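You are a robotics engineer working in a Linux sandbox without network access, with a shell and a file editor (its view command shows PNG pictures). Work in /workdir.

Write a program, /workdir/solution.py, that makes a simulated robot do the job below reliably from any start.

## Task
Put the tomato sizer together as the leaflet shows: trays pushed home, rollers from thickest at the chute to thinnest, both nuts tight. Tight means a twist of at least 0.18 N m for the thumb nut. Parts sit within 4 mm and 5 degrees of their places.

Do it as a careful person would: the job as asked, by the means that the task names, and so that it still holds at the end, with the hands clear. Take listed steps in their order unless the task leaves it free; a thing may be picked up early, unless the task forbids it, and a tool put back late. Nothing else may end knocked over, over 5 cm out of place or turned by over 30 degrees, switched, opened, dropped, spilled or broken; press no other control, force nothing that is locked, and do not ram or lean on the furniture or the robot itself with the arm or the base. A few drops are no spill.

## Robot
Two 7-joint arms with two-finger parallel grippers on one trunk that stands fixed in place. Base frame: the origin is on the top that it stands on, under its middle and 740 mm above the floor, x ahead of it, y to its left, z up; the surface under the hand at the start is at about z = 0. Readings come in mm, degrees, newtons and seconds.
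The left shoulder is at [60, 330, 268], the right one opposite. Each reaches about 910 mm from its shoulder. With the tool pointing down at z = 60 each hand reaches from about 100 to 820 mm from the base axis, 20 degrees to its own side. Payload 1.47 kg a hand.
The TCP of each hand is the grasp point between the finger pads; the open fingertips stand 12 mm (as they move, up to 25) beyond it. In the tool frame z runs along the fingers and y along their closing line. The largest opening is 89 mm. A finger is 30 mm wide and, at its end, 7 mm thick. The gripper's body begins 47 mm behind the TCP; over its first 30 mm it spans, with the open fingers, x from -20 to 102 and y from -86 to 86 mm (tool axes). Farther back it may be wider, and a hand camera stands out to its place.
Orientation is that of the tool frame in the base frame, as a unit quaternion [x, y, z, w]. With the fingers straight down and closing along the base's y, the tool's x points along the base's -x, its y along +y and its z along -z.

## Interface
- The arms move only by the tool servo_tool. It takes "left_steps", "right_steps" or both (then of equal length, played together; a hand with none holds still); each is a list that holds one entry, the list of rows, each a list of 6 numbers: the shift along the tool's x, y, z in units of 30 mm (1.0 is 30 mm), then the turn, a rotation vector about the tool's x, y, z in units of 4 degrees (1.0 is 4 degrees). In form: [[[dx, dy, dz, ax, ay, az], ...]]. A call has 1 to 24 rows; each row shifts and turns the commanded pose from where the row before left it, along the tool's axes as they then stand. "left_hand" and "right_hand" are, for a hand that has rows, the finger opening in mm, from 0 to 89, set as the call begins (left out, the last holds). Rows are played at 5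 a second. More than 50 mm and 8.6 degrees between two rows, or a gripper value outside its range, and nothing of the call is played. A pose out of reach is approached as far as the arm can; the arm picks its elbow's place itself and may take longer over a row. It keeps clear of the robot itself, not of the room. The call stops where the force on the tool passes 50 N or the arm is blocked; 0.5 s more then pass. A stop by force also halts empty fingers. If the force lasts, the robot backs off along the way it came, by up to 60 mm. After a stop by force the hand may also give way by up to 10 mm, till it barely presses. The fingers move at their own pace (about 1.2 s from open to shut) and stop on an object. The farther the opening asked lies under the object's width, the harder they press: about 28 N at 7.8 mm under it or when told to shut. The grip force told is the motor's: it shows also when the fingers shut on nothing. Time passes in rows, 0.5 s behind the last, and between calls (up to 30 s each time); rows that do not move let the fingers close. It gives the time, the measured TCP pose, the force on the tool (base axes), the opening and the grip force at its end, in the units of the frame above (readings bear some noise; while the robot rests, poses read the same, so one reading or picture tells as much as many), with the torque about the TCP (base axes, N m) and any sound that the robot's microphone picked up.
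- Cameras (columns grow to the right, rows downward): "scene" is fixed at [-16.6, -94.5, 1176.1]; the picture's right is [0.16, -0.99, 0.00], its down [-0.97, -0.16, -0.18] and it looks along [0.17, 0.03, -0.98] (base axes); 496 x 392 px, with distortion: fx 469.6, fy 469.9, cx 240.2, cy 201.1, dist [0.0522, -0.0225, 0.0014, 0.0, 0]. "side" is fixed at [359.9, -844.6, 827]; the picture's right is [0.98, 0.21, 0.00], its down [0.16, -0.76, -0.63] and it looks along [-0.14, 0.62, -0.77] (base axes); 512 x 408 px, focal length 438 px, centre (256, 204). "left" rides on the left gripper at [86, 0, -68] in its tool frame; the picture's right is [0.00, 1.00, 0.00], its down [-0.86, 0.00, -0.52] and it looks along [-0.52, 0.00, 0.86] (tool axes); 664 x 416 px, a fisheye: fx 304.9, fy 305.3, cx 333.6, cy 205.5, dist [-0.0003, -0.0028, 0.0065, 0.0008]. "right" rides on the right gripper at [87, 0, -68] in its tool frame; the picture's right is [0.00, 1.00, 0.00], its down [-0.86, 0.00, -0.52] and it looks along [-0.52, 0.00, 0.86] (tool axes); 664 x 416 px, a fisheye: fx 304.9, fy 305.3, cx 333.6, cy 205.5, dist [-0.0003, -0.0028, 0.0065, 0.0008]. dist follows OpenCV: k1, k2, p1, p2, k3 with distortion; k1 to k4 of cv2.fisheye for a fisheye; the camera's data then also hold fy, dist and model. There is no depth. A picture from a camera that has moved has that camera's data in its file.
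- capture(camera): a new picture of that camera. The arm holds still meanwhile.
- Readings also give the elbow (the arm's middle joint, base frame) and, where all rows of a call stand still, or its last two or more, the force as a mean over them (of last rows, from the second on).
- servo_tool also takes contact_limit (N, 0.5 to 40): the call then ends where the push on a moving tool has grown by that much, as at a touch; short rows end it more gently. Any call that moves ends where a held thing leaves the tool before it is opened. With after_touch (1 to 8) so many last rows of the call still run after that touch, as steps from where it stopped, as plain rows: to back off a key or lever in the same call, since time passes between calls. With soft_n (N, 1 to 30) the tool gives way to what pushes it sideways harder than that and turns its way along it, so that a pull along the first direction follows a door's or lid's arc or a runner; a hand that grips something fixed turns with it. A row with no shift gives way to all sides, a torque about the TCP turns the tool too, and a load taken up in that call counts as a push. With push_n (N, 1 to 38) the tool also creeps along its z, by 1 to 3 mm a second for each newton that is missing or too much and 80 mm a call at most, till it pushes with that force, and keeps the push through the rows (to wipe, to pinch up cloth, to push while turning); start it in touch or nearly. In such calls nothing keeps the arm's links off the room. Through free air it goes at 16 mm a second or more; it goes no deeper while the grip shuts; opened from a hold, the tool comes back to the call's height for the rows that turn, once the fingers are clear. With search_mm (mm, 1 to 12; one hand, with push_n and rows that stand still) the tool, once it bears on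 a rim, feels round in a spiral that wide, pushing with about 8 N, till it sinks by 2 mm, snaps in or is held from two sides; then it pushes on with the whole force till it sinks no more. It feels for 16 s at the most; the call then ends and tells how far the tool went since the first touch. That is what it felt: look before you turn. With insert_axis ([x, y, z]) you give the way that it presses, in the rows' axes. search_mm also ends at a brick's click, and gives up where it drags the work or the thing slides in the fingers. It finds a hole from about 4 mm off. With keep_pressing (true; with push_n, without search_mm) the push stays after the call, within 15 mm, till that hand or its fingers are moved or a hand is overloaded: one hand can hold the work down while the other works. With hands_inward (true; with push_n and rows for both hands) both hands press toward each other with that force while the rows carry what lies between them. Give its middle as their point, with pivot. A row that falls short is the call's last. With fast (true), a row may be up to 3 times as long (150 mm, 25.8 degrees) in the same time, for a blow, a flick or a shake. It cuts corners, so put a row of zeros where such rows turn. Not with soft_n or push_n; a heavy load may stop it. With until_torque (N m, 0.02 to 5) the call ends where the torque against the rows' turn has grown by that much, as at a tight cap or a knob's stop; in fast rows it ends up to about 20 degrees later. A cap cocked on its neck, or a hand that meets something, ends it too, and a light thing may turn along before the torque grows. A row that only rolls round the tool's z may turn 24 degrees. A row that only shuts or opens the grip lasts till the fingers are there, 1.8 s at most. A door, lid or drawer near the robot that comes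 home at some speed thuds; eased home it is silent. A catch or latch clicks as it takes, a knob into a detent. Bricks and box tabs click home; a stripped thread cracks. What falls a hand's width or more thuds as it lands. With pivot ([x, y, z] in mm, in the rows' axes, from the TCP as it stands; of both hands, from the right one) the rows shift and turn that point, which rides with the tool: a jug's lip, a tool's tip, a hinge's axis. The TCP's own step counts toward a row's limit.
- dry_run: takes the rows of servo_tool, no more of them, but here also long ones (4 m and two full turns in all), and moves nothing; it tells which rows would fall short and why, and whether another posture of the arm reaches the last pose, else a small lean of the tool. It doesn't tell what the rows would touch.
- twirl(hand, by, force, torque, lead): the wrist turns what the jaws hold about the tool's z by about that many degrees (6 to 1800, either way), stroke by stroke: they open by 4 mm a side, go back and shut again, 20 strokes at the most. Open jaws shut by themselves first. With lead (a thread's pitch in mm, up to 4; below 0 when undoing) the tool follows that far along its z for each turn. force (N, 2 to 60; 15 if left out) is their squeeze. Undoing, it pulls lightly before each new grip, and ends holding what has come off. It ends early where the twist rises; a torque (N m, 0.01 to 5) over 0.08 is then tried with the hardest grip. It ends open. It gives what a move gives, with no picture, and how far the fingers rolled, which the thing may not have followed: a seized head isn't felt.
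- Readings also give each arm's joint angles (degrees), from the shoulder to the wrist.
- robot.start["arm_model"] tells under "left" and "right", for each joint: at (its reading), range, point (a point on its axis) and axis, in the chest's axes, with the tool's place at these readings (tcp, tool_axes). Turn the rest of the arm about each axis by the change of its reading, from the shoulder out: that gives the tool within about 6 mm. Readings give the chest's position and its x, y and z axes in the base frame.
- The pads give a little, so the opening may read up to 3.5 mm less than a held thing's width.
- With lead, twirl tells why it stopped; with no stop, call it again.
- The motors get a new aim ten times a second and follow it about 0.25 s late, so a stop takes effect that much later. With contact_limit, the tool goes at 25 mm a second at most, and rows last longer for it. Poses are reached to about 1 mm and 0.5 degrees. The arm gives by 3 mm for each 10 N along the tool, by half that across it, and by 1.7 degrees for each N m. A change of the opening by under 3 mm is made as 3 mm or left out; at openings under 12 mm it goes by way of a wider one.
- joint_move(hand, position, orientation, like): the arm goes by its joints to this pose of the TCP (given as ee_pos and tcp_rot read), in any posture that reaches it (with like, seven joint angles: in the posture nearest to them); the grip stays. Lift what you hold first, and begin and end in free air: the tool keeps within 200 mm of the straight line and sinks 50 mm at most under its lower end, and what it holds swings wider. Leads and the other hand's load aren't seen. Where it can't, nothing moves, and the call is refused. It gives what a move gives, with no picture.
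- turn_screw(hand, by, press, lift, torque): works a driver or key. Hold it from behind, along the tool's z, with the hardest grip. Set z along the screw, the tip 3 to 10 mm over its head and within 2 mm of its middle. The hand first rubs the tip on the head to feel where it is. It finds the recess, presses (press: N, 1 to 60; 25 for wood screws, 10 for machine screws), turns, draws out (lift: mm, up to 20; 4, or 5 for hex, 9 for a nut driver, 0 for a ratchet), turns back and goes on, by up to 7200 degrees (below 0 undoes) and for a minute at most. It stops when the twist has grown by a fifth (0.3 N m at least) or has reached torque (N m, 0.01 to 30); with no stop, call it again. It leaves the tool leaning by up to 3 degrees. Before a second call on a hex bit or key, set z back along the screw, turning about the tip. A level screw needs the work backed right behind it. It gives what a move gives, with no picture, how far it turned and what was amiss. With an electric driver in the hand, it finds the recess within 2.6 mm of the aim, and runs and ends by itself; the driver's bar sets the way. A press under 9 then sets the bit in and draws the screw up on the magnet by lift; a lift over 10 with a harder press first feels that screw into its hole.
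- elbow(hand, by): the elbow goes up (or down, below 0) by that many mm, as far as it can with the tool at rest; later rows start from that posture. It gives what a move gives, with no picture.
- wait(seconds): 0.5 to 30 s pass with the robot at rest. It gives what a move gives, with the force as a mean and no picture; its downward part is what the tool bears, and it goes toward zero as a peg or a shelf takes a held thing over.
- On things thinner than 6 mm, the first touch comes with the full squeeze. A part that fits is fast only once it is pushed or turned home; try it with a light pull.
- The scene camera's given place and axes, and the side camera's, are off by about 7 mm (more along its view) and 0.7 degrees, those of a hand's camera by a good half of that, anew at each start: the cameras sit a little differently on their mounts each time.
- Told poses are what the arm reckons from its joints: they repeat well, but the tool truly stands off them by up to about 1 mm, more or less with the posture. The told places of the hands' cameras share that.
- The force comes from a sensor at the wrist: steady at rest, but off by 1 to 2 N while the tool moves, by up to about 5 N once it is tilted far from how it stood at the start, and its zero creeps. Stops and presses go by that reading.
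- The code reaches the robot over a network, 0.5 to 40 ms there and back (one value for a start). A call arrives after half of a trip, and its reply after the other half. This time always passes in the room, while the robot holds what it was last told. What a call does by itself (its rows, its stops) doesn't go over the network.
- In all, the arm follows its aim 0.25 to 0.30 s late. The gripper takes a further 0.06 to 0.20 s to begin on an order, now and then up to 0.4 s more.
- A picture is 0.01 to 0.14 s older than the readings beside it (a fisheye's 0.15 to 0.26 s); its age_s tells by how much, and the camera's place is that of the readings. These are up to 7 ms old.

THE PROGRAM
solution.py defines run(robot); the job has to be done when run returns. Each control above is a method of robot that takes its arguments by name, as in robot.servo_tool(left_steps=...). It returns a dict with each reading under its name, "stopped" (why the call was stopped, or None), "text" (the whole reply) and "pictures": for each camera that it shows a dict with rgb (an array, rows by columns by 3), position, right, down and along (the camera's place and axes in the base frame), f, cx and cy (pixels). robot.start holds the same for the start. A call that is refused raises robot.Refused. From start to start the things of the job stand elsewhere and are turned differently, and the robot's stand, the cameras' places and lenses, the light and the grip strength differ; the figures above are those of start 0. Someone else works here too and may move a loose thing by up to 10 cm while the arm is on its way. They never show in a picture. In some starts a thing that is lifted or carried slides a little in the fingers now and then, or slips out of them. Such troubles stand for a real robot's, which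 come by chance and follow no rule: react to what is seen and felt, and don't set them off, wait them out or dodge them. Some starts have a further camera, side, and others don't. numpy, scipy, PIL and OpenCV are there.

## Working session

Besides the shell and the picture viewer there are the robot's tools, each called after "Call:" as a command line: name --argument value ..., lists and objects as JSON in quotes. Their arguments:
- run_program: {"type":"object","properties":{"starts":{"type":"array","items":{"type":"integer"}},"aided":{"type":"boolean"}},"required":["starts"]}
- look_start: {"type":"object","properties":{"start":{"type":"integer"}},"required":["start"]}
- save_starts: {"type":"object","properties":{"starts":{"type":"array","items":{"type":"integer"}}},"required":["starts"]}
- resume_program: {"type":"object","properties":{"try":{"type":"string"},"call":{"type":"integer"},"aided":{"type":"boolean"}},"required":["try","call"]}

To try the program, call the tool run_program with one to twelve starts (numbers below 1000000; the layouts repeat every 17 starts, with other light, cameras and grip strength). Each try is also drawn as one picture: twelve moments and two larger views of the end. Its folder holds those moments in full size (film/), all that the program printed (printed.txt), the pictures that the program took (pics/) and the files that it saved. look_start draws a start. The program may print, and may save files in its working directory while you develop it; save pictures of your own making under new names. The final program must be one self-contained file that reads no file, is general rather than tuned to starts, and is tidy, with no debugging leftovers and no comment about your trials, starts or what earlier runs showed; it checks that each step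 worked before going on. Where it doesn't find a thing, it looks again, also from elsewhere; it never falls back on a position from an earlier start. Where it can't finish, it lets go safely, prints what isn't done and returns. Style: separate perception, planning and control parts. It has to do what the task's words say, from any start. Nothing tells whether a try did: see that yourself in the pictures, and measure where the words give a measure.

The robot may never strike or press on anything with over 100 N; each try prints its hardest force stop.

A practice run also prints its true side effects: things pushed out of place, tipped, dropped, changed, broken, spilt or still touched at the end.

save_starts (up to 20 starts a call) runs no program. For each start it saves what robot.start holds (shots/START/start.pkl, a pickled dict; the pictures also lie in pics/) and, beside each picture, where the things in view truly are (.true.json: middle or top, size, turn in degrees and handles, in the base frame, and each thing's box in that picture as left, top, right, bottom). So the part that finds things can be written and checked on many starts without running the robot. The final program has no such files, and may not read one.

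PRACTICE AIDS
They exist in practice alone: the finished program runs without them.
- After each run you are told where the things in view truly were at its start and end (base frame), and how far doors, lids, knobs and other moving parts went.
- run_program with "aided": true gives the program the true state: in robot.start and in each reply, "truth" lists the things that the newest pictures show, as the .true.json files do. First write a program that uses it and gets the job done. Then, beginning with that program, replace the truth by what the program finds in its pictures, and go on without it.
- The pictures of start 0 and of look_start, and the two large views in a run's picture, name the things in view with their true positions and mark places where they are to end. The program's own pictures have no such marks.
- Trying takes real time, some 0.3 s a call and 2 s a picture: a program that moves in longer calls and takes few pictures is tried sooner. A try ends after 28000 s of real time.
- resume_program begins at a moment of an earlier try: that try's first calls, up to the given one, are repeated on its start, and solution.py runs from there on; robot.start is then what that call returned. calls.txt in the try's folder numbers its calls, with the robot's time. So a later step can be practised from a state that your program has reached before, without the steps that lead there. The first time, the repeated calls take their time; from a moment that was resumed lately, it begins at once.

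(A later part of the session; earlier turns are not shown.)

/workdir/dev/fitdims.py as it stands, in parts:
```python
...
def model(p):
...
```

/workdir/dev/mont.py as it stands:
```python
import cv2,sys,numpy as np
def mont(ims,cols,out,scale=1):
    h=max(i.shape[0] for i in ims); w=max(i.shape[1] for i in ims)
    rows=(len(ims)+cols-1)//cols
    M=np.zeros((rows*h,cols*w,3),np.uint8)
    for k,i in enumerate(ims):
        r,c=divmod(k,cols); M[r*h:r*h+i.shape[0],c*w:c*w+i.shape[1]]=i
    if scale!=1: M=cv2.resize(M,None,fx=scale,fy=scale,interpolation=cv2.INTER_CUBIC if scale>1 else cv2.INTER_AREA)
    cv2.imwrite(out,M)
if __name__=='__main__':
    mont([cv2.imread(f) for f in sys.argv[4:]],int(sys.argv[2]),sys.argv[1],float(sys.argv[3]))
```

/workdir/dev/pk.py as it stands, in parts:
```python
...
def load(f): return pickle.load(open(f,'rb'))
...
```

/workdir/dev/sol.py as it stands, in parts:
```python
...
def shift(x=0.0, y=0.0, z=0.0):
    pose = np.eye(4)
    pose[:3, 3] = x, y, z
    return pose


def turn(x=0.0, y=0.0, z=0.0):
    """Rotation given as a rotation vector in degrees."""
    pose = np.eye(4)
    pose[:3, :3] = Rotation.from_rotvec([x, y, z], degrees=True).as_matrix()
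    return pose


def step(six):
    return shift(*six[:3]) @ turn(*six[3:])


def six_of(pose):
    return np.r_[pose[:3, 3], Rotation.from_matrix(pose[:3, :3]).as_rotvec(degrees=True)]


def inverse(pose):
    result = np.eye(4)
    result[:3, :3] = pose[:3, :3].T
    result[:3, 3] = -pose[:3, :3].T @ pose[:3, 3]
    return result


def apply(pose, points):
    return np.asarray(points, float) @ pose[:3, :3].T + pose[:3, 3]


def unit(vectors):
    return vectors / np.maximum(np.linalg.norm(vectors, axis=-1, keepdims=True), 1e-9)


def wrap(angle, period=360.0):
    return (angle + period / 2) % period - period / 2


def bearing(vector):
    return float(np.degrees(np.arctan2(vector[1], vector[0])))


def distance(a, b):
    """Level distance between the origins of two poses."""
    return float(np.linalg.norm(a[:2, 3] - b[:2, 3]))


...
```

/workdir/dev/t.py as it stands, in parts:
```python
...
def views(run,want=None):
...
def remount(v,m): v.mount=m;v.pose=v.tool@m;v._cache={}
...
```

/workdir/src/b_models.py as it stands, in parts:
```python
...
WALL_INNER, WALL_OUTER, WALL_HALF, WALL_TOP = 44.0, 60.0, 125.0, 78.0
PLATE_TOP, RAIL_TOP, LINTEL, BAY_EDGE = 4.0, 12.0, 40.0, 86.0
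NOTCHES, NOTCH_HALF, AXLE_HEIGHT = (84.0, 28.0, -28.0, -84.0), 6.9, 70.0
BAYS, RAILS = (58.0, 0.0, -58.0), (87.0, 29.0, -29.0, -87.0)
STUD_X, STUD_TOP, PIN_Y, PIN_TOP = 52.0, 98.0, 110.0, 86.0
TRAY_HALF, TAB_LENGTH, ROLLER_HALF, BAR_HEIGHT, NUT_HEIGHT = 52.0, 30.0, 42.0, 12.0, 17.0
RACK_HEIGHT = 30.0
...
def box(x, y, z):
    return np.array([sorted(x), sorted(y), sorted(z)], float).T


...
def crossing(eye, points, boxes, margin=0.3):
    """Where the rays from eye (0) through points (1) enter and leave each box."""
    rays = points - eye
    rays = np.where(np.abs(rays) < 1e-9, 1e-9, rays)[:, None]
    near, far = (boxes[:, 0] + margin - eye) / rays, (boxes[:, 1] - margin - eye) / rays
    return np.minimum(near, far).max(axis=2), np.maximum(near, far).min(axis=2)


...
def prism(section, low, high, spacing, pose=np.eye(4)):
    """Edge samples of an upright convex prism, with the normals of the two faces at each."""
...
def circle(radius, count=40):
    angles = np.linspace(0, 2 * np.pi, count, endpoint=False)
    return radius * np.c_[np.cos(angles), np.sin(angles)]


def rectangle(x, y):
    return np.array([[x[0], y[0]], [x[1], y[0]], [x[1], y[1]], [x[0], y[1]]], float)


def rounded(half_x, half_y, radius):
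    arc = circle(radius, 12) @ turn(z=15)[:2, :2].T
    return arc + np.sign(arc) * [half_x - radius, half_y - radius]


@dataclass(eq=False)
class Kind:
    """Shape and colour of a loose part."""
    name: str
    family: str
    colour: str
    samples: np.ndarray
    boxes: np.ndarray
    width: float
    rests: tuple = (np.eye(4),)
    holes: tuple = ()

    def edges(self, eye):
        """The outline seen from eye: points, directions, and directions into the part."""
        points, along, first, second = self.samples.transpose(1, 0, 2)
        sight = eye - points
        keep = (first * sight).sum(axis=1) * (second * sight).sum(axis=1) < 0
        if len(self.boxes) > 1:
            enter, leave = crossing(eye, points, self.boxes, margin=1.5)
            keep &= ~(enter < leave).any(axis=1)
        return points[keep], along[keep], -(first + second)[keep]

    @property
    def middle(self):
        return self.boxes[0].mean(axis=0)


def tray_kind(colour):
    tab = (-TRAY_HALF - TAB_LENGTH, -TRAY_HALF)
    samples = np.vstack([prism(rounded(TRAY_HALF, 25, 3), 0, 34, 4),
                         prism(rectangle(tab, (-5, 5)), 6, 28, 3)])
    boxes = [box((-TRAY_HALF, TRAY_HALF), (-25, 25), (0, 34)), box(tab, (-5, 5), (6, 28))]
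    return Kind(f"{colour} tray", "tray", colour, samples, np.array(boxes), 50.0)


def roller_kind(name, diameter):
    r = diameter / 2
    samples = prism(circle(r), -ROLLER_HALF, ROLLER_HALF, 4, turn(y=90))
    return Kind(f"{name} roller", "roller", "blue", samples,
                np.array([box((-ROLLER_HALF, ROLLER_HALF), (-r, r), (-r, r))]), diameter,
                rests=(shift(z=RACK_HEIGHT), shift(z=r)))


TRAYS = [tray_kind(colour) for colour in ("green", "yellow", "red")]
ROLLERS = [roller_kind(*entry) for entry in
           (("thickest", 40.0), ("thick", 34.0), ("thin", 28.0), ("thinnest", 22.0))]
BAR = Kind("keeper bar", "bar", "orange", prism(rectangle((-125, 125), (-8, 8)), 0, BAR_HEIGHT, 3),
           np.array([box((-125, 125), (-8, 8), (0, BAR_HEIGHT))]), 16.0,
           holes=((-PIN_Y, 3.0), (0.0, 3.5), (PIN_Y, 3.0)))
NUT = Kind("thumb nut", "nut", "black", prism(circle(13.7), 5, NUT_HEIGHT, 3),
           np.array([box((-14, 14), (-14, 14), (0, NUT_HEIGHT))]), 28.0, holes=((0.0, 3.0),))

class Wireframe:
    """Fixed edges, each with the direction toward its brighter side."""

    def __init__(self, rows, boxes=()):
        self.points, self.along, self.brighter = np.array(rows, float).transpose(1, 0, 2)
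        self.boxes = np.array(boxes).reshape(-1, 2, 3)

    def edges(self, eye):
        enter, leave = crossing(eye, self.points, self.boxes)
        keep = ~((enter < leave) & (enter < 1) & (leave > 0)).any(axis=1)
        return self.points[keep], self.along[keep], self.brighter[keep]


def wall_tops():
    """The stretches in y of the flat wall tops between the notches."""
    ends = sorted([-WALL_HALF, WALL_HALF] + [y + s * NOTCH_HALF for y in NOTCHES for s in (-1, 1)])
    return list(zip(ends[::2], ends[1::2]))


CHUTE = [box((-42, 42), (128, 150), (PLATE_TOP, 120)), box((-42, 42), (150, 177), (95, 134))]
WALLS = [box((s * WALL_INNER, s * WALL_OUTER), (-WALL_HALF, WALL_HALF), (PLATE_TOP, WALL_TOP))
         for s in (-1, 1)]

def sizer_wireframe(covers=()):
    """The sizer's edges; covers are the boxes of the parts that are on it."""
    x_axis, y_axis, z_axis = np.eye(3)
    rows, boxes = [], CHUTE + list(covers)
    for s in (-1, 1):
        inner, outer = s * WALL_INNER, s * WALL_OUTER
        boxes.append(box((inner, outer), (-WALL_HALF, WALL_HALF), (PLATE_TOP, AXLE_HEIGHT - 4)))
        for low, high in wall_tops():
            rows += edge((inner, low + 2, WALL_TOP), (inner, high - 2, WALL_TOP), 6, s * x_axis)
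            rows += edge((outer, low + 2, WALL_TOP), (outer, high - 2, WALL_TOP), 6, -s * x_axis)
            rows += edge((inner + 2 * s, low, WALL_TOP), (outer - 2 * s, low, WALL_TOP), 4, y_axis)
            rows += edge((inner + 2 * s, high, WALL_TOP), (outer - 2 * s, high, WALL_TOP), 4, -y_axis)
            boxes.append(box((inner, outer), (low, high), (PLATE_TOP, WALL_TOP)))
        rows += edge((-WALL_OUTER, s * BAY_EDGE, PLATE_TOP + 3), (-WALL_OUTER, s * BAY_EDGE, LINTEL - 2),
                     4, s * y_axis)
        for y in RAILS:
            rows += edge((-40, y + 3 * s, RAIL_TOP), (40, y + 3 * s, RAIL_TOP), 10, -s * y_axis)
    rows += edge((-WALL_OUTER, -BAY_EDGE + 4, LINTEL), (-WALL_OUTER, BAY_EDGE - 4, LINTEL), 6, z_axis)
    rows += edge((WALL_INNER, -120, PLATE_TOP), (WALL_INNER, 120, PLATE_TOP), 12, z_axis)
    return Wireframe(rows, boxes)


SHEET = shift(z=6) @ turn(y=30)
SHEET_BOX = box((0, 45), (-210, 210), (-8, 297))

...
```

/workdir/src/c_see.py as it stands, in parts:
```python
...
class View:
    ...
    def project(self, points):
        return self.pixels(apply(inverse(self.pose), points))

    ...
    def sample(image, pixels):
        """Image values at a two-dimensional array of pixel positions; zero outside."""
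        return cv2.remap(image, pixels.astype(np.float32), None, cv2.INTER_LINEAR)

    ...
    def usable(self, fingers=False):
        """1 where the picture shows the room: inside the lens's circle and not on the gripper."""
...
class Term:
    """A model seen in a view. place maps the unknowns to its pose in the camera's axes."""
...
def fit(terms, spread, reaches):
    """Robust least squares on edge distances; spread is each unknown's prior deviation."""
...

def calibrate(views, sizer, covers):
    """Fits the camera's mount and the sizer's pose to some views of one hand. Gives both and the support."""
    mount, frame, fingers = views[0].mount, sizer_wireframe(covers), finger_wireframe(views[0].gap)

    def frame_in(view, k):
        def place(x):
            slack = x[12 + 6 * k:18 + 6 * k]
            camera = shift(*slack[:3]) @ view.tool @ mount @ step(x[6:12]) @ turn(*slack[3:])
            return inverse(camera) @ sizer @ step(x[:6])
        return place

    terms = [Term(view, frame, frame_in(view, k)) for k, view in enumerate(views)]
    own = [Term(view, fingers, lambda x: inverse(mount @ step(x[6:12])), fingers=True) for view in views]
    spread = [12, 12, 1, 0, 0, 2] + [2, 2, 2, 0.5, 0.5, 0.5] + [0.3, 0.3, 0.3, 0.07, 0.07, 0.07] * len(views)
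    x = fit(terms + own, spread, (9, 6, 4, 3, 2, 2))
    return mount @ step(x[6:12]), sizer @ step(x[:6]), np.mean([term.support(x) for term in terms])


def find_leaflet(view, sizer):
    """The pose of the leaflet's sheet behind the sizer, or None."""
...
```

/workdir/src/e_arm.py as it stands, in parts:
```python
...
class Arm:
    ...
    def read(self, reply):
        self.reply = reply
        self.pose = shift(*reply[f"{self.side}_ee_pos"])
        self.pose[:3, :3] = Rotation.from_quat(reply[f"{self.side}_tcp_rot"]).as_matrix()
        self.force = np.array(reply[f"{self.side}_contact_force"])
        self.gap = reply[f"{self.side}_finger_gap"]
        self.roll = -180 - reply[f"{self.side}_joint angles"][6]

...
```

View /workdir/v/m2.png

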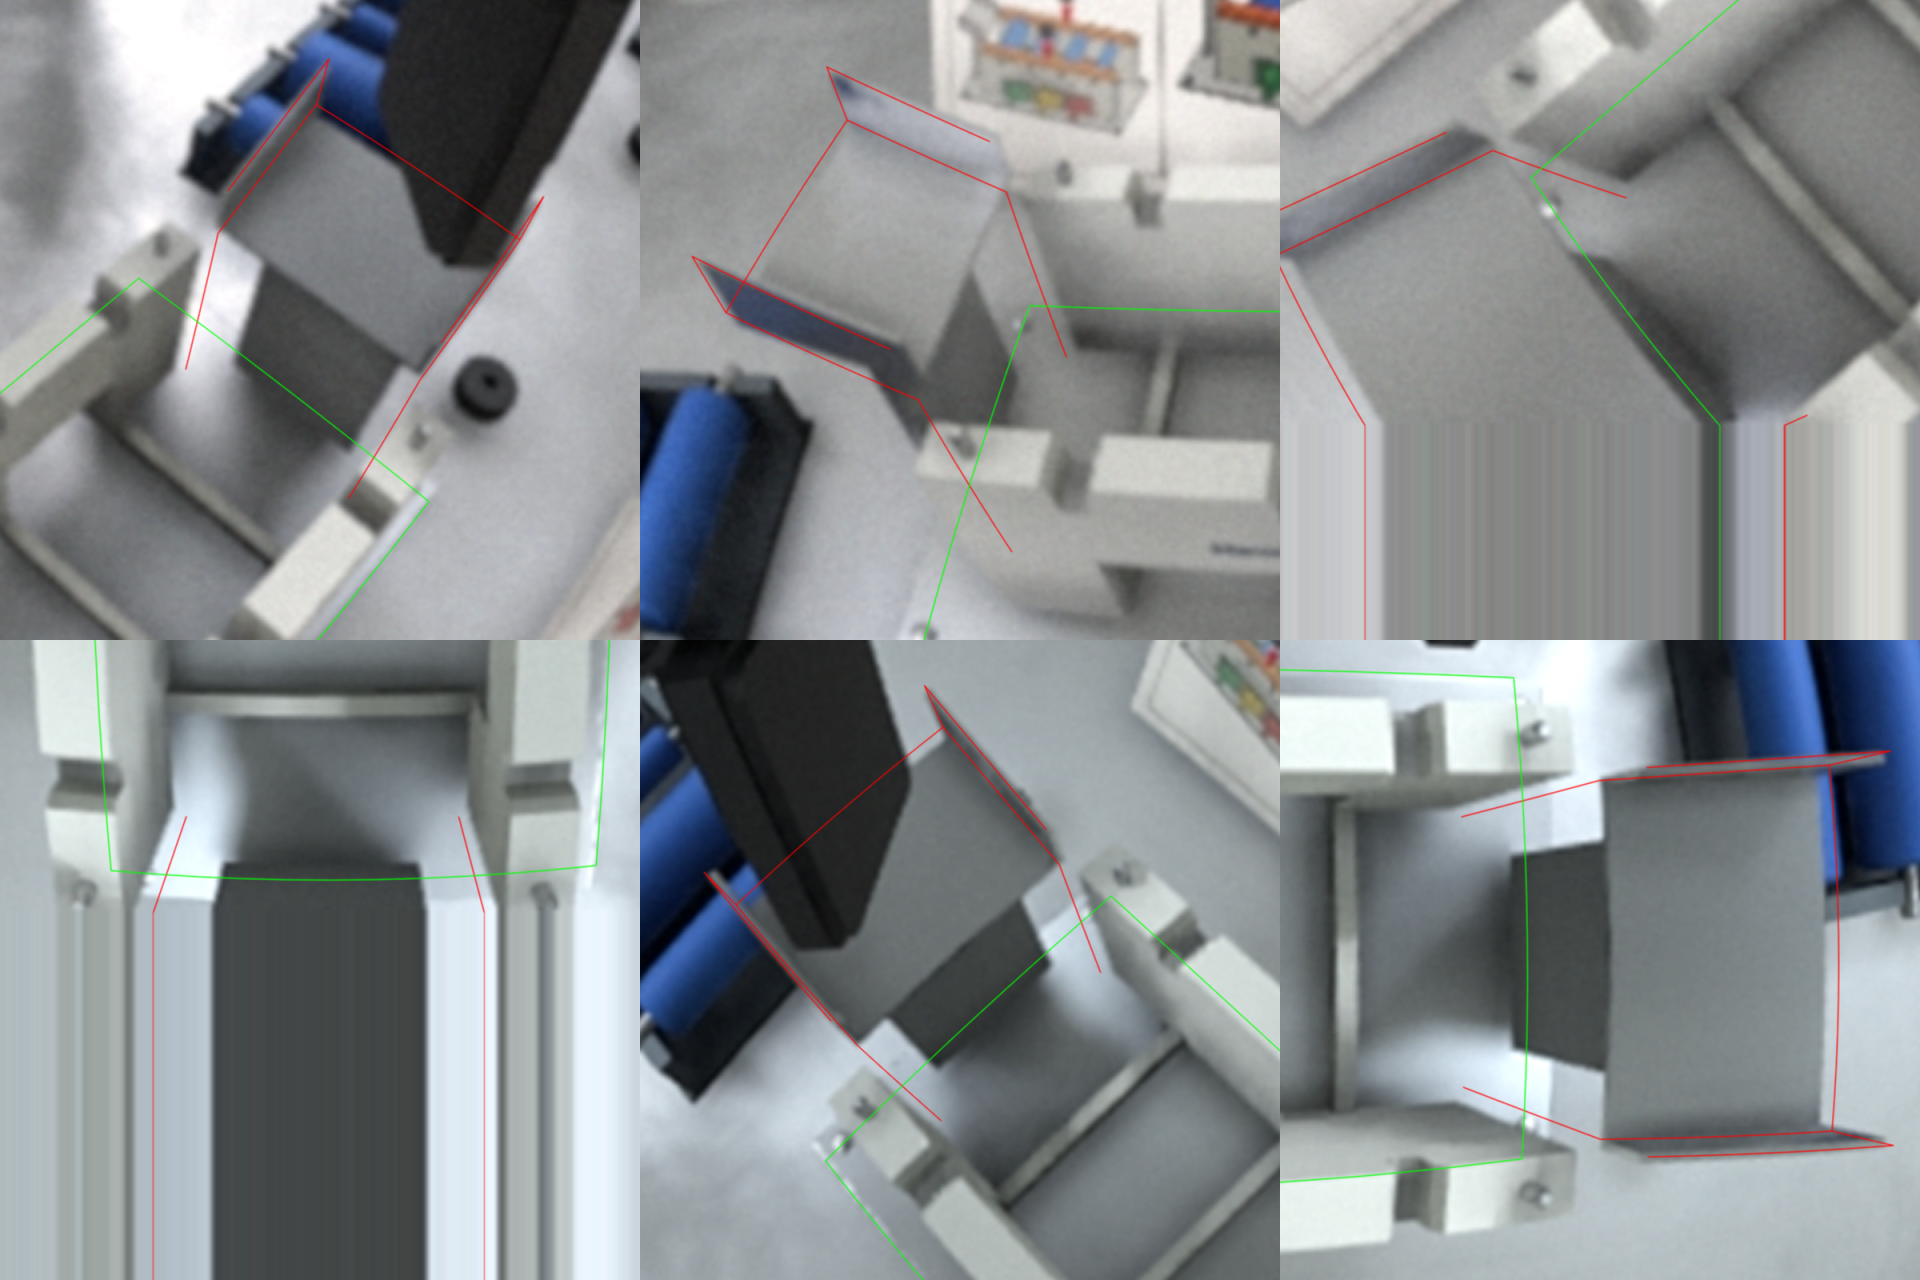

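```bash
cd /workdir && python3 - <<'E'
s=open('src/b_models.py').read()
s=s.replace('TRAY_HALF, TAB_LENGTH, ROLLER_HALF, BAR_HEIGHT, NUT_HEIGHT = 52.0, 30.0, 42.0, 12.0, 17.0','TRAY_HALF, TAB_END, ROLLER_HALF, BAR_HEIGHT, NUT_HEIGHT = 53.0, 81.0, 42.0, 12.0, 17.0')
s=s.replace('''    tab = (-TRAY_HALF - TAB_LENGTH, -TRAY_HALF)
    samples = np.vstack([prism(rounded(TRAY_HALF, 25, 3), 0, 34, 4),
                         prism(rectangle(tab, (-5, 5)), 6, 28, 3)])
    boxes = [box((-TRAY_HALF, TRAY_HALF), (-25, 25), (0, 34)), box(tab, (-5, 5), (6, 28))]
''','''    samples = np.vstack([prism(rounded(TRAY_HALF, 24.8, 4.6), 3.5, 34, 4),
                         prism(rectangle((1 - TAB_END, -TRAY_HALF), (-4.5, 4.5)), 12, 32, 3)])
    boxes = [box((-TRAY_HALF, TRAY_HALF), (-25, 25), (0, 34)), box((-TAB_END, -TRAY_HALF), (-5, 5), (12, 32))]
''')
s=s.replace('''    samples = prism(circle(r), -ROLLER_HALF, ROLLER_HALF, 4, turn(y=90))
    return Kind(f"{name} roller", "roller", "blue", samples,
                np.array([box((-ROLLER_HALF, ROLLER_HALF), (-r, r), (-r, r))]), diameter,
                rests=(shift(z=RACK_HEIGHT), shift(z=r)))''','''    samples = prism(circle(r - 0.15), 0.5 - ROLLER_HALF, ROLLER_HALF - 0.5, 4, turn(y=90))
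    boxes = [box((-ROLLER_HALF, ROLLER_HALF), (-r, r), (-r, r))]
    boxes += [box((s * ROLLER_HALF, s * 62), (-4, 4), (-4, 4)) for s in (-1, 1)]
    return Kind(f"{name} roller", "roller", "blue", samples, np.array(boxes), diameter,
                rests=(shift(z=RACK_HEIGHT), shift(z=r)))''')
s=s.replace('''        if len(self.boxes) > 1:
            enter, leave = crossing(eye, points, self.boxes, margin=1.5)
            keep &= ~(enter < leave).any(axis=1)
''','''        if self.family == "tray":
            enter, leave = crossing(eye, points, self.boxes + [[0, 0, 3], [0, 0, 0]], margin=1.8)
            keep &= ~(enter < leave).any(axis=1)
''')
s=s.replace('prism(rectangle((-125, 125), (-8, 8)), 0, BAR_HEIGHT, 3)','prism(rectangle((-124.5, 124.5), (-7.8, 7.8)), 0.8, BAR_HEIGHT, 3)')
s=s.replace('prism(circle(13.7), 5, NUT_HEIGHT, 3)','prism(circle(13.6), 6, 16.4, 3)')
s=s.replace('''CHUTE = [box((-42, 42), (128, 150), (PLATE_TOP, 120)), box((-42, 42), (150, 177), (95, 134))]
''','''CHUTE = [box((-28, 28), (142, 148), (PLATE_TOP, 95)), box((-42, 42), (127, 144), (81, 94)),
         box((-42, 42), (144, 160), (90, 104)), box((-42, 42), (160, 176), (100, 113))]
CHUTE += [box((s * 40, s * 43), y, z) for s in (-1, 1)
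          for y, z in (((124, 150), (84, 117)), ((150, 177), (97, 134)))]
''')
s=s.replace('''

def sizer_wireframe(''','''POSTS = [box((s * STUD_X - 3, s * STUD_X + 3), (y - 3, y + 3), (WALL_TOP, top))
         for s in (-1, 1) for y, top in ((-PIN_Y, PIN_TOP), (0, STUD_TOP), (PIN_Y, PIN_TOP))]
SIZER_BOXES = np.array(CHUTE + WALLS + POSTS + [box((-85, 70), (-158, 158), (0, PLATE_TOP))])
RACK_BOXES = np.array([box((s * WALL_INNER, s * WALL_OUTER), (-110, 110), (0, RACK_HEIGHT + 4)) for s in (-1, 1)]
                      + [box((-WALL_OUTER, WALL_OUTER), (-110, 110), (0, 5))])


def sizer_wireframe(''',1)
s=s.replace('SHEET_BOX = box((0, 45), (-210, 210), (-8, 297))','SHEET_BOXES = np.array([box((0, 45), (-210, 210), (0, 297)), box((45, 140), (-210, 210), (70, 190))])')
s=s.replace('''

class Wireframe:''','''COLOUR_GROUPS = [[kind] for kind in TRAYS] + [ROLLERS, [BAR], [NUT]]


class Wireframe:''',1)
s=s.replace('''def wall_tops():''','''def bores(kind):
    """The rims of the holes in a part's top face."""
    rows, top = [], kind.boxes[0, 1, 2]
    for x, radius in kind.holes:
        for c, s in circle(1.0, 20):
            rows.append([(x + radius * c, radius * s, top), (-s, c, 0), (c, s, 0)])
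    return Wireframe(rows)


def wall_tops():''')
s+='''

@dataclass(eq=False)
class Seat:
    """Where a part belongs and the poses on its way there, all in the sizer's axes."""
    name: str
    kind: Kind
    home: np.ndarray
    way: list


def seat(name, kind, home, *offsets):
    return Seat(name, kind, home, [shift(*offset) @ home for offset in offsets])


SIDES = (("back", STUD_X), ("front", -STUD_X))
STEPS = [
    [seat(kind.name, kind, shift(WALL_INNER - TRAY_HALF, y, PLATE_TOP), (-110, 0, 12), (-110, 0, 0), (-65, 0, 0))
     for kind, y in zip(TRAYS, BAYS)],
    [seat(kind.name, kind, shift(0, y, AXLE_HEIGHT), (0, 0, 34), (0, 0, 0)) for kind, y in zip(ROLLERS, NOTCHES)],
    [seat(f"{side} keeper bar", BAR, shift(x, 0, WALL_TOP) @ turn(z=90), (0, 0, 27), (0, 0, 0)) for side, x in SIDES],
    [seat(f"{side} thumb nut", NUT, shift(x, 0, WALL_TOP + BAR_HEIGHT), (0, 0, 16), (0, 0, 0)) for side, x in SIDES],
]
'''
open('src/b_models.py','w').write(s)

s=open('src/c_see.py').read()
i=s.index('@dataclass(eq=False)\nclass Thing')
s=s[:i]+'''@dataclass(eq=False)
class Thing:
    """A part at a pose. support is the share of its outline that a picture confirmed."""
    kind: Kind
    pose: np.ndarray
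    support: float = 1.0
    shown: float = 1.0
    quality: float = 0.0

    @property
    def middle(self):
        return apply(self.pose, self.kind.middle)

    def overlaps(self, other):
        offset = np.abs(apply(inverse(self.pose), other.middle) - self.kind.middle)
        return (offset[:2] < self.kind.boxes[0, 1, :2] + 8).all()


def hidden(eye, points, solids):
    """Which points lie behind one of the solids, which are pairs of a pose and boxes."""
    result = np.zeros(len(points), bool)
    for pose, boxes in solids:
        local = inverse(pose)
        enter, leave = crossing(apply(local, eye), apply(local, points), boxes)
        result |= ((enter < leave) & (enter < 1) & (leave > 0)).any(axis=1)
    return result


@dataclass
class Exposed:
    """The edges of a model that no solid hides; the solids are given in the model's axes."""
    model: object
    solids: list

    def edges(self, eye):
        points, along, inward = self.model.edges(eye)
        keep = ~hidden(eye, points, self.solids)
        return points[keep], along[keep], inward[keep]


def refit(view, thing, reach, spread=(20, 20, 0, 0, 0, 15), solids=(), axes=None):
    """Fits a part that lies within reach (mm) of where it is thought to be.

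    spread tells how far it may shift and turn in the given axes (else level ones at its middle).
    """
    kind, axes = thing.kind, shift(*thing.middle) if axes is None else axes
    covers = [(inverse(thing.pose) @ pose, boxes) for pose, boxes in solids]
    if kind.family == "roller":
        covers.append((np.eye(4), kind.boxes[1:]))
        if abs(thing.pose[2, 3] - RACK_HEIGHT) < 2:
            covers.append((shift(z=-RACK_HEIGHT), RACK_BOXES[:2]))
    toward, own = inverse(view.pose) @ axes, inverse(axes) @ thing.pose

    def place(x):
        return toward @ step(x) @ own

    scale = view.scale(thing.middle)
    outline = Term(view, Exposed(kind, covers), place, kind.colour)
    terms = [outline] + ([Term(view, Exposed(bores(kind), covers), place)] if kind.holes and scale > 1.2 else [])
    widest = max(reach * scale, 3.0)
    x = fit(terms, spread, np.geomspace(widest, 2.0, 3 + int(np.log2(widest))))
    support = outline.support(x, max(1.0, 0.7 * scale))
    steepness = -unit(thing.middle - view.pose[:3, 3])[2]
    return Thing(kind, axes @ step(x) @ own, support, outline.expected / outline.total,
                 support ** 2 * steepness * np.sqrt(scale))


def patches(view, colour, height):
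    """Patches of a colour, taken to lie at that height: pose along the patch, length, width."""
    mask = cv2.morphologyEx((view.mask(colour) * view.usable()).astype(np.uint8), cv2.MORPH_OPEN, np.ones((3, 3)))
    eye = view.pose[:3, 3]
    for contour in cv2.findContours(mask, cv2.RETR_EXTERNAL, cv2.CHAIN_APPROX_NONE)[0]:
        rays = view.rays(contour[:, 0].astype(float))
        if len(rays) < 14 or rays[:, 2].max() > -0.25:
            continue
        outline = eye + rays * (height - eye[2]) / rays[:, 2:]
        centre, (length, width), heading = cv2.minAreaRect(outline[:, :2].astype(np.float32))
        if length < width:
            length, width, heading = width, length, heading + 90
        yield shift(*centre) @ turn(z=heading), length, width


def identify(view, kinds, place, length, width):
    """The part, of one of these kinds, that a patch shows whole; else None."""
    fits = []
    for kind in kinds:
        (low, _, _), (high, half_width, _) = kind.samples[:, 0].min(axis=0), kind.samples[:, 0].max(axis=0)
        if 0.85 * (high - low) < length < 1.2 * (high - low) + 25 and 1.2 * half_width < width < 4 * half_width + 15:
            for rest, heading in itertools.product(kind.rests, (0, 180) if kind.family == "tray" else (0,)):
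                fits.append(refit(view, Thing(kind, place @ turn(z=heading) @ shift(-(low + high) / 2) @ rest), 12))
    best = max(fits, key=lambda thing: thing.support, default=None)
    return best if best and best.support > 0.72 and best.shown > 0.75 else None


class Scene:
    """What is known of the table: the sizer, the leaflet, the rack and the parts."""
    WORK_AREA = box((-380, 340), (-560, 510), (-50, 200))

    def __init__(self, shoulders):
        self.sizer = self.leaflet = self.rack = None
        self.loose, self.fitted, self.hints = [], {}, []
        self.robot = [(shift(*at), np.array([box((-62, 62), (-62, 62), (0, 400))])) for at in shoulders]
        self.robot.append((np.eye(4), np.array([box((-50, 50), (-50, 50), (0, 1000))])))

    def fixtures(self):
        solids = [(self.sizer, SIZER_BOXES), (self.leaflet, SHEET_BOXES), (self.rack, RACK_BOXES)]
        return [solid for solid in solids if solid[0] is not None] + self.robot

    def solids(self, without=None):
        things = self.loose + list(self.fitted.values())
        return self.fixtures() + [(thing.pose, thing.kind.boxes) for thing in things if thing is not without]

    def within(self, point):
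        local = apply(inverse(self.sizer), point)
        return (self.WORK_AREA[0] < local).all() and (local < self.WORK_AREA[1]).all()

    def gone(self, view, thing):
        """Whether the view shows the place of a thing without it."""
        eye = view.pose[:3, 3]
        outline = apply(thing.pose, thing.kind.edges(apply(inverse(thing.pose), eye))[0])
        points = 0.7 * outline + 0.3 * thing.middle
        pixels = view.project(points)[:, None]
        seen = (view.sample(view.usable(), pixels)[:, 0] > 0.99) & ~hidden(eye, points, self.solids(thing))
        return (unit(thing.middle - eye)[2] < -0.5 and seen.mean() > 0.6
                and view.sample(view.mask(thing.kind.colour), pixels)[seen].mean() < 0.2)

    def unexplained(self, view, kinds):
        """The patches of a colour in the work area that are neither fitted parts nor the leaflet's print."""
        kind, eye = kinds[0], view.pose[:3, 3]
        height = apply(kind.rests[0], kind.middle)[2]
        others = [(self.leaflet, SHEET_BOXES)]
        others += [(thing.pose, thing.kind.boxes + [[-4], [4]]) for thing in self.fitted.values()
                   if thing.kind.colour == kind.colour]
        for place, length, width in patches(view, kind.colour, height):
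            centre = apply(place, [0, 0, height])
            if self.within(centre) and not hidden(eye, centre[None], others)[0]:
                yield place, length, width

    def notice(self, view):
        """Takes over what a hand's view shows of the loose parts."""
        self.loose = [thing for thing in self.loose if not self.gone(view, thing)]
        for kinds in COLOUR_GROUPS:
            for patch in self.unexplained(view, kinds):
                thing = identify(view, kinds, *patch)
                if thing:
                    self.add(thing)

    def add(self, thing):
        single = thing.kind.family in ("tray", "roller")
        rivals = [old for old in self.loose if old.kind.colour == thing.kind.colour
                  and (old.overlaps(thing) or single and old.kind is thing.kind)]
        if all(thing.quality > old.quality for old in rivals):
            self.loose = [old for old in self.loose if old not in rivals] + [thing]

    def find_rack(self):
        racked = [thing for thing in self.loose
                  if thing.kind.family == "roller" and abs(thing.pose[2, 3] - RACK_HEIGHT) < 2]
        if len(racked) == len(ROLLERS):
            centre = np.mean([thing.pose[:2, 3] for thing in racked], axis=0)
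            self.rack = shift(*centre) @ turn(z=bearing(racked[0].pose[:, 0]))
'''
s=s.replace("def calibrate(views, sizer, covers):","def calibrate(views, sizer, covers=()):")
open('src/c_see.py','w').write(s)
E
cat src/a_base.py src/b_models.py src/c_see.py > dev/sol.py; cat > dev/t5.py <<'E'
from t import *
cal=pickle.load(open('dev/cal.pkl','rb'))
def truthpose(t):
    c=np.array(t['centre'],float)
    if 'tray' in t['name']: return shift(*c[:2])@turn(z=t['yaw']+90)@shift(14)
    if 'roller' in t['name']: return shift(*c)@turn(z=t['yaw']+90)
    return shift(*c[:2])@turn(z=t['yaw'])
if __name__=='__main__':
  E={};scenes={}
  for run in G:
    vs=views(run,('survey','leaflet'));false=[];t0=time.time();allt={}
    S=Scene([(60,-330),(60,330)]);S.sizer=cal[run]['F']
    for v in vs:
        remount(v,cal[run].get(v.side+'2',cal[run][v.side]))
        for t in v.truth: allt[t['name'],tuple(np.round(t['centre'],-1))]=t
        if v.tag=='leaflet': S.leaflet=find_leaflet(v,S.sizer)
    for v in vs: S.notice(v)
    S.find_rack();ok=[]
    for th in S.loose:
        c=[t for t in allt.values() if (th.kind.name==t['name'] or th.kind.family=='tray'==t['name'][-4:]) and distance(truthpose(t),th.pose)<12]
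        if c:
            e=six_of(inverse(truthpose(c[0]))@th.pose);e[5]=wrap(six_of(th.pose)[5]-six_of(truthpose(c[0]))[5],{'tray':360,'nut':1e-3}.get(th.kind.family,180))
            E.setdefault(th.kind.family,[]).append(e);ok.append(f'{th.kind.name.split()[0]} {th.support:.2f}')
        else: false.append((th.kind.name,(th.pose[:3,3]-cal[run]['F'][:3,3]).round().tolist(),round(th.support,2)))
    print(run,len(ok),round(time.time()-t0,1),*ok,'FALSE',false)
  for k,e in E.items(): e=np.array(e);print(k,e.mean(0),e.std(0),abs(e).max(0))
E
python3 dev/t5.py
```

```text
011_start17 11 1.6 green 0.95 yellow 0.95 red 0.90 keeper 1.00 keeper 1.00 thick 0.95 thumb 1.00 thumb 1.00 thinnest 0.99 thickest 0.99 thin 0.98 FALSE []
011_start18 11 1.4 green 0.90 yellow 0.97 red 0.96 keeper 1.00 keeper 1.00 thumb 1.00 thumb 1.00 thin 0.89 thickest 0.93 thinnest 0.99 thick 0.93 FALSE []
010_start19 11 1.3 green 0.96 yellow 0.90 red 0.83 keeper 1.00 keeper 0.99 thumb 1.00 thumb 1.00 thick 0.82 thinnest 0.83 thickest 0.89 thin 0.98 FALSE []
011_start20 11 1.4 green 0.93 yellow 0.87 red 0.97 keeper 1.00 keeper 1.00 thumb 1.00 thumb 1.00 thick 0.94 thinnest 1.00 thickest 0.97 thin 0.95 FALSE []
011_start22 10 1.3 green 0.98 red 0.95 yellow 0.96 keeper 1.00 thumb 1.00 thumb 1.00 thick 0.91 thinnest 0.97 thickest 0.82 thin 0.82 FALSE []
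011_start25 10 1.4 green 0.88 yellow 0.93 keeper 0.99 keeper 0.99 thin 0.92 thumb 1.00 thumb 1.00 thick 0.83 thinnest 0.89 thickest 0.90 FALSE []
010_start27 11 1.3 green 0.98 yellow 0.96 red 0.87 keeper 1.00 keeper 1.00 thumb 1.00 thumb 1.00 thin 0.96 thickest 0.95 thinnest 0.94 thick 0.96 FALSE []
011_start28 11 1.3 green 0.94 yellow 0.94 red 0.87 keeper 1.00 keeper 1.00 thumb 1.00 thumb 1.00 thick 0.91 thinnest 0.91 thickest 0.93 thin 0.85 FALSE []
011_start30 11 1.4 green 0.89 yellow 0.93 red 0.92 keeper 0.98 keeper 1.00 thumb 1.00 thumb 1.00 thin 0.87 thickest 0.99 thinnest 0.91 thick 0.92 FALSE []
011_start31 11 1.3 green 0.94 yellow 0.94 red 0.96 keeper 1.00 keeper 0.99 thumb 1.00 thick 0.95 thinnest 0.92 thin 0.90 thickest 0.91 thumb 1.00 FALSE []
011_start32 11 1.2 green 0.94 yellow 0.85 keeper 0.99 keeper 1.00 thumb 1.00 thumb 1.00 red 0.95 thin 0.88 thickest 0.86 thinnest 0.88 thick 0.94 FALSE []
tray [ 0.11  0.01  0.    0.    0.   -0.09] [0.96 0.74 0.   0.   0.   0.4 ] [2.14 2.05 0.   0.   0.   1.51]
bar [-0.04 -0.36  0.    0.    0.   -0.11] [0.53 0.75 0.   0.   0.   0.29] [1.31 1.8  0.   0.   0.   0.59]
roller [ 0.1   0.06 -0.52  0.    0.   -0.09] [1.23 1.11 2.42 0.   0.   0.37] [ 4.42  4.99 13.    0.    0.    1.24]
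nut [0.13 0.02 0.   0.   0.   0.  ] [0.75 0.69 0.   0.   0.   0.  ] [1.48 1.32 0.   0.   0.   0.  ]
```

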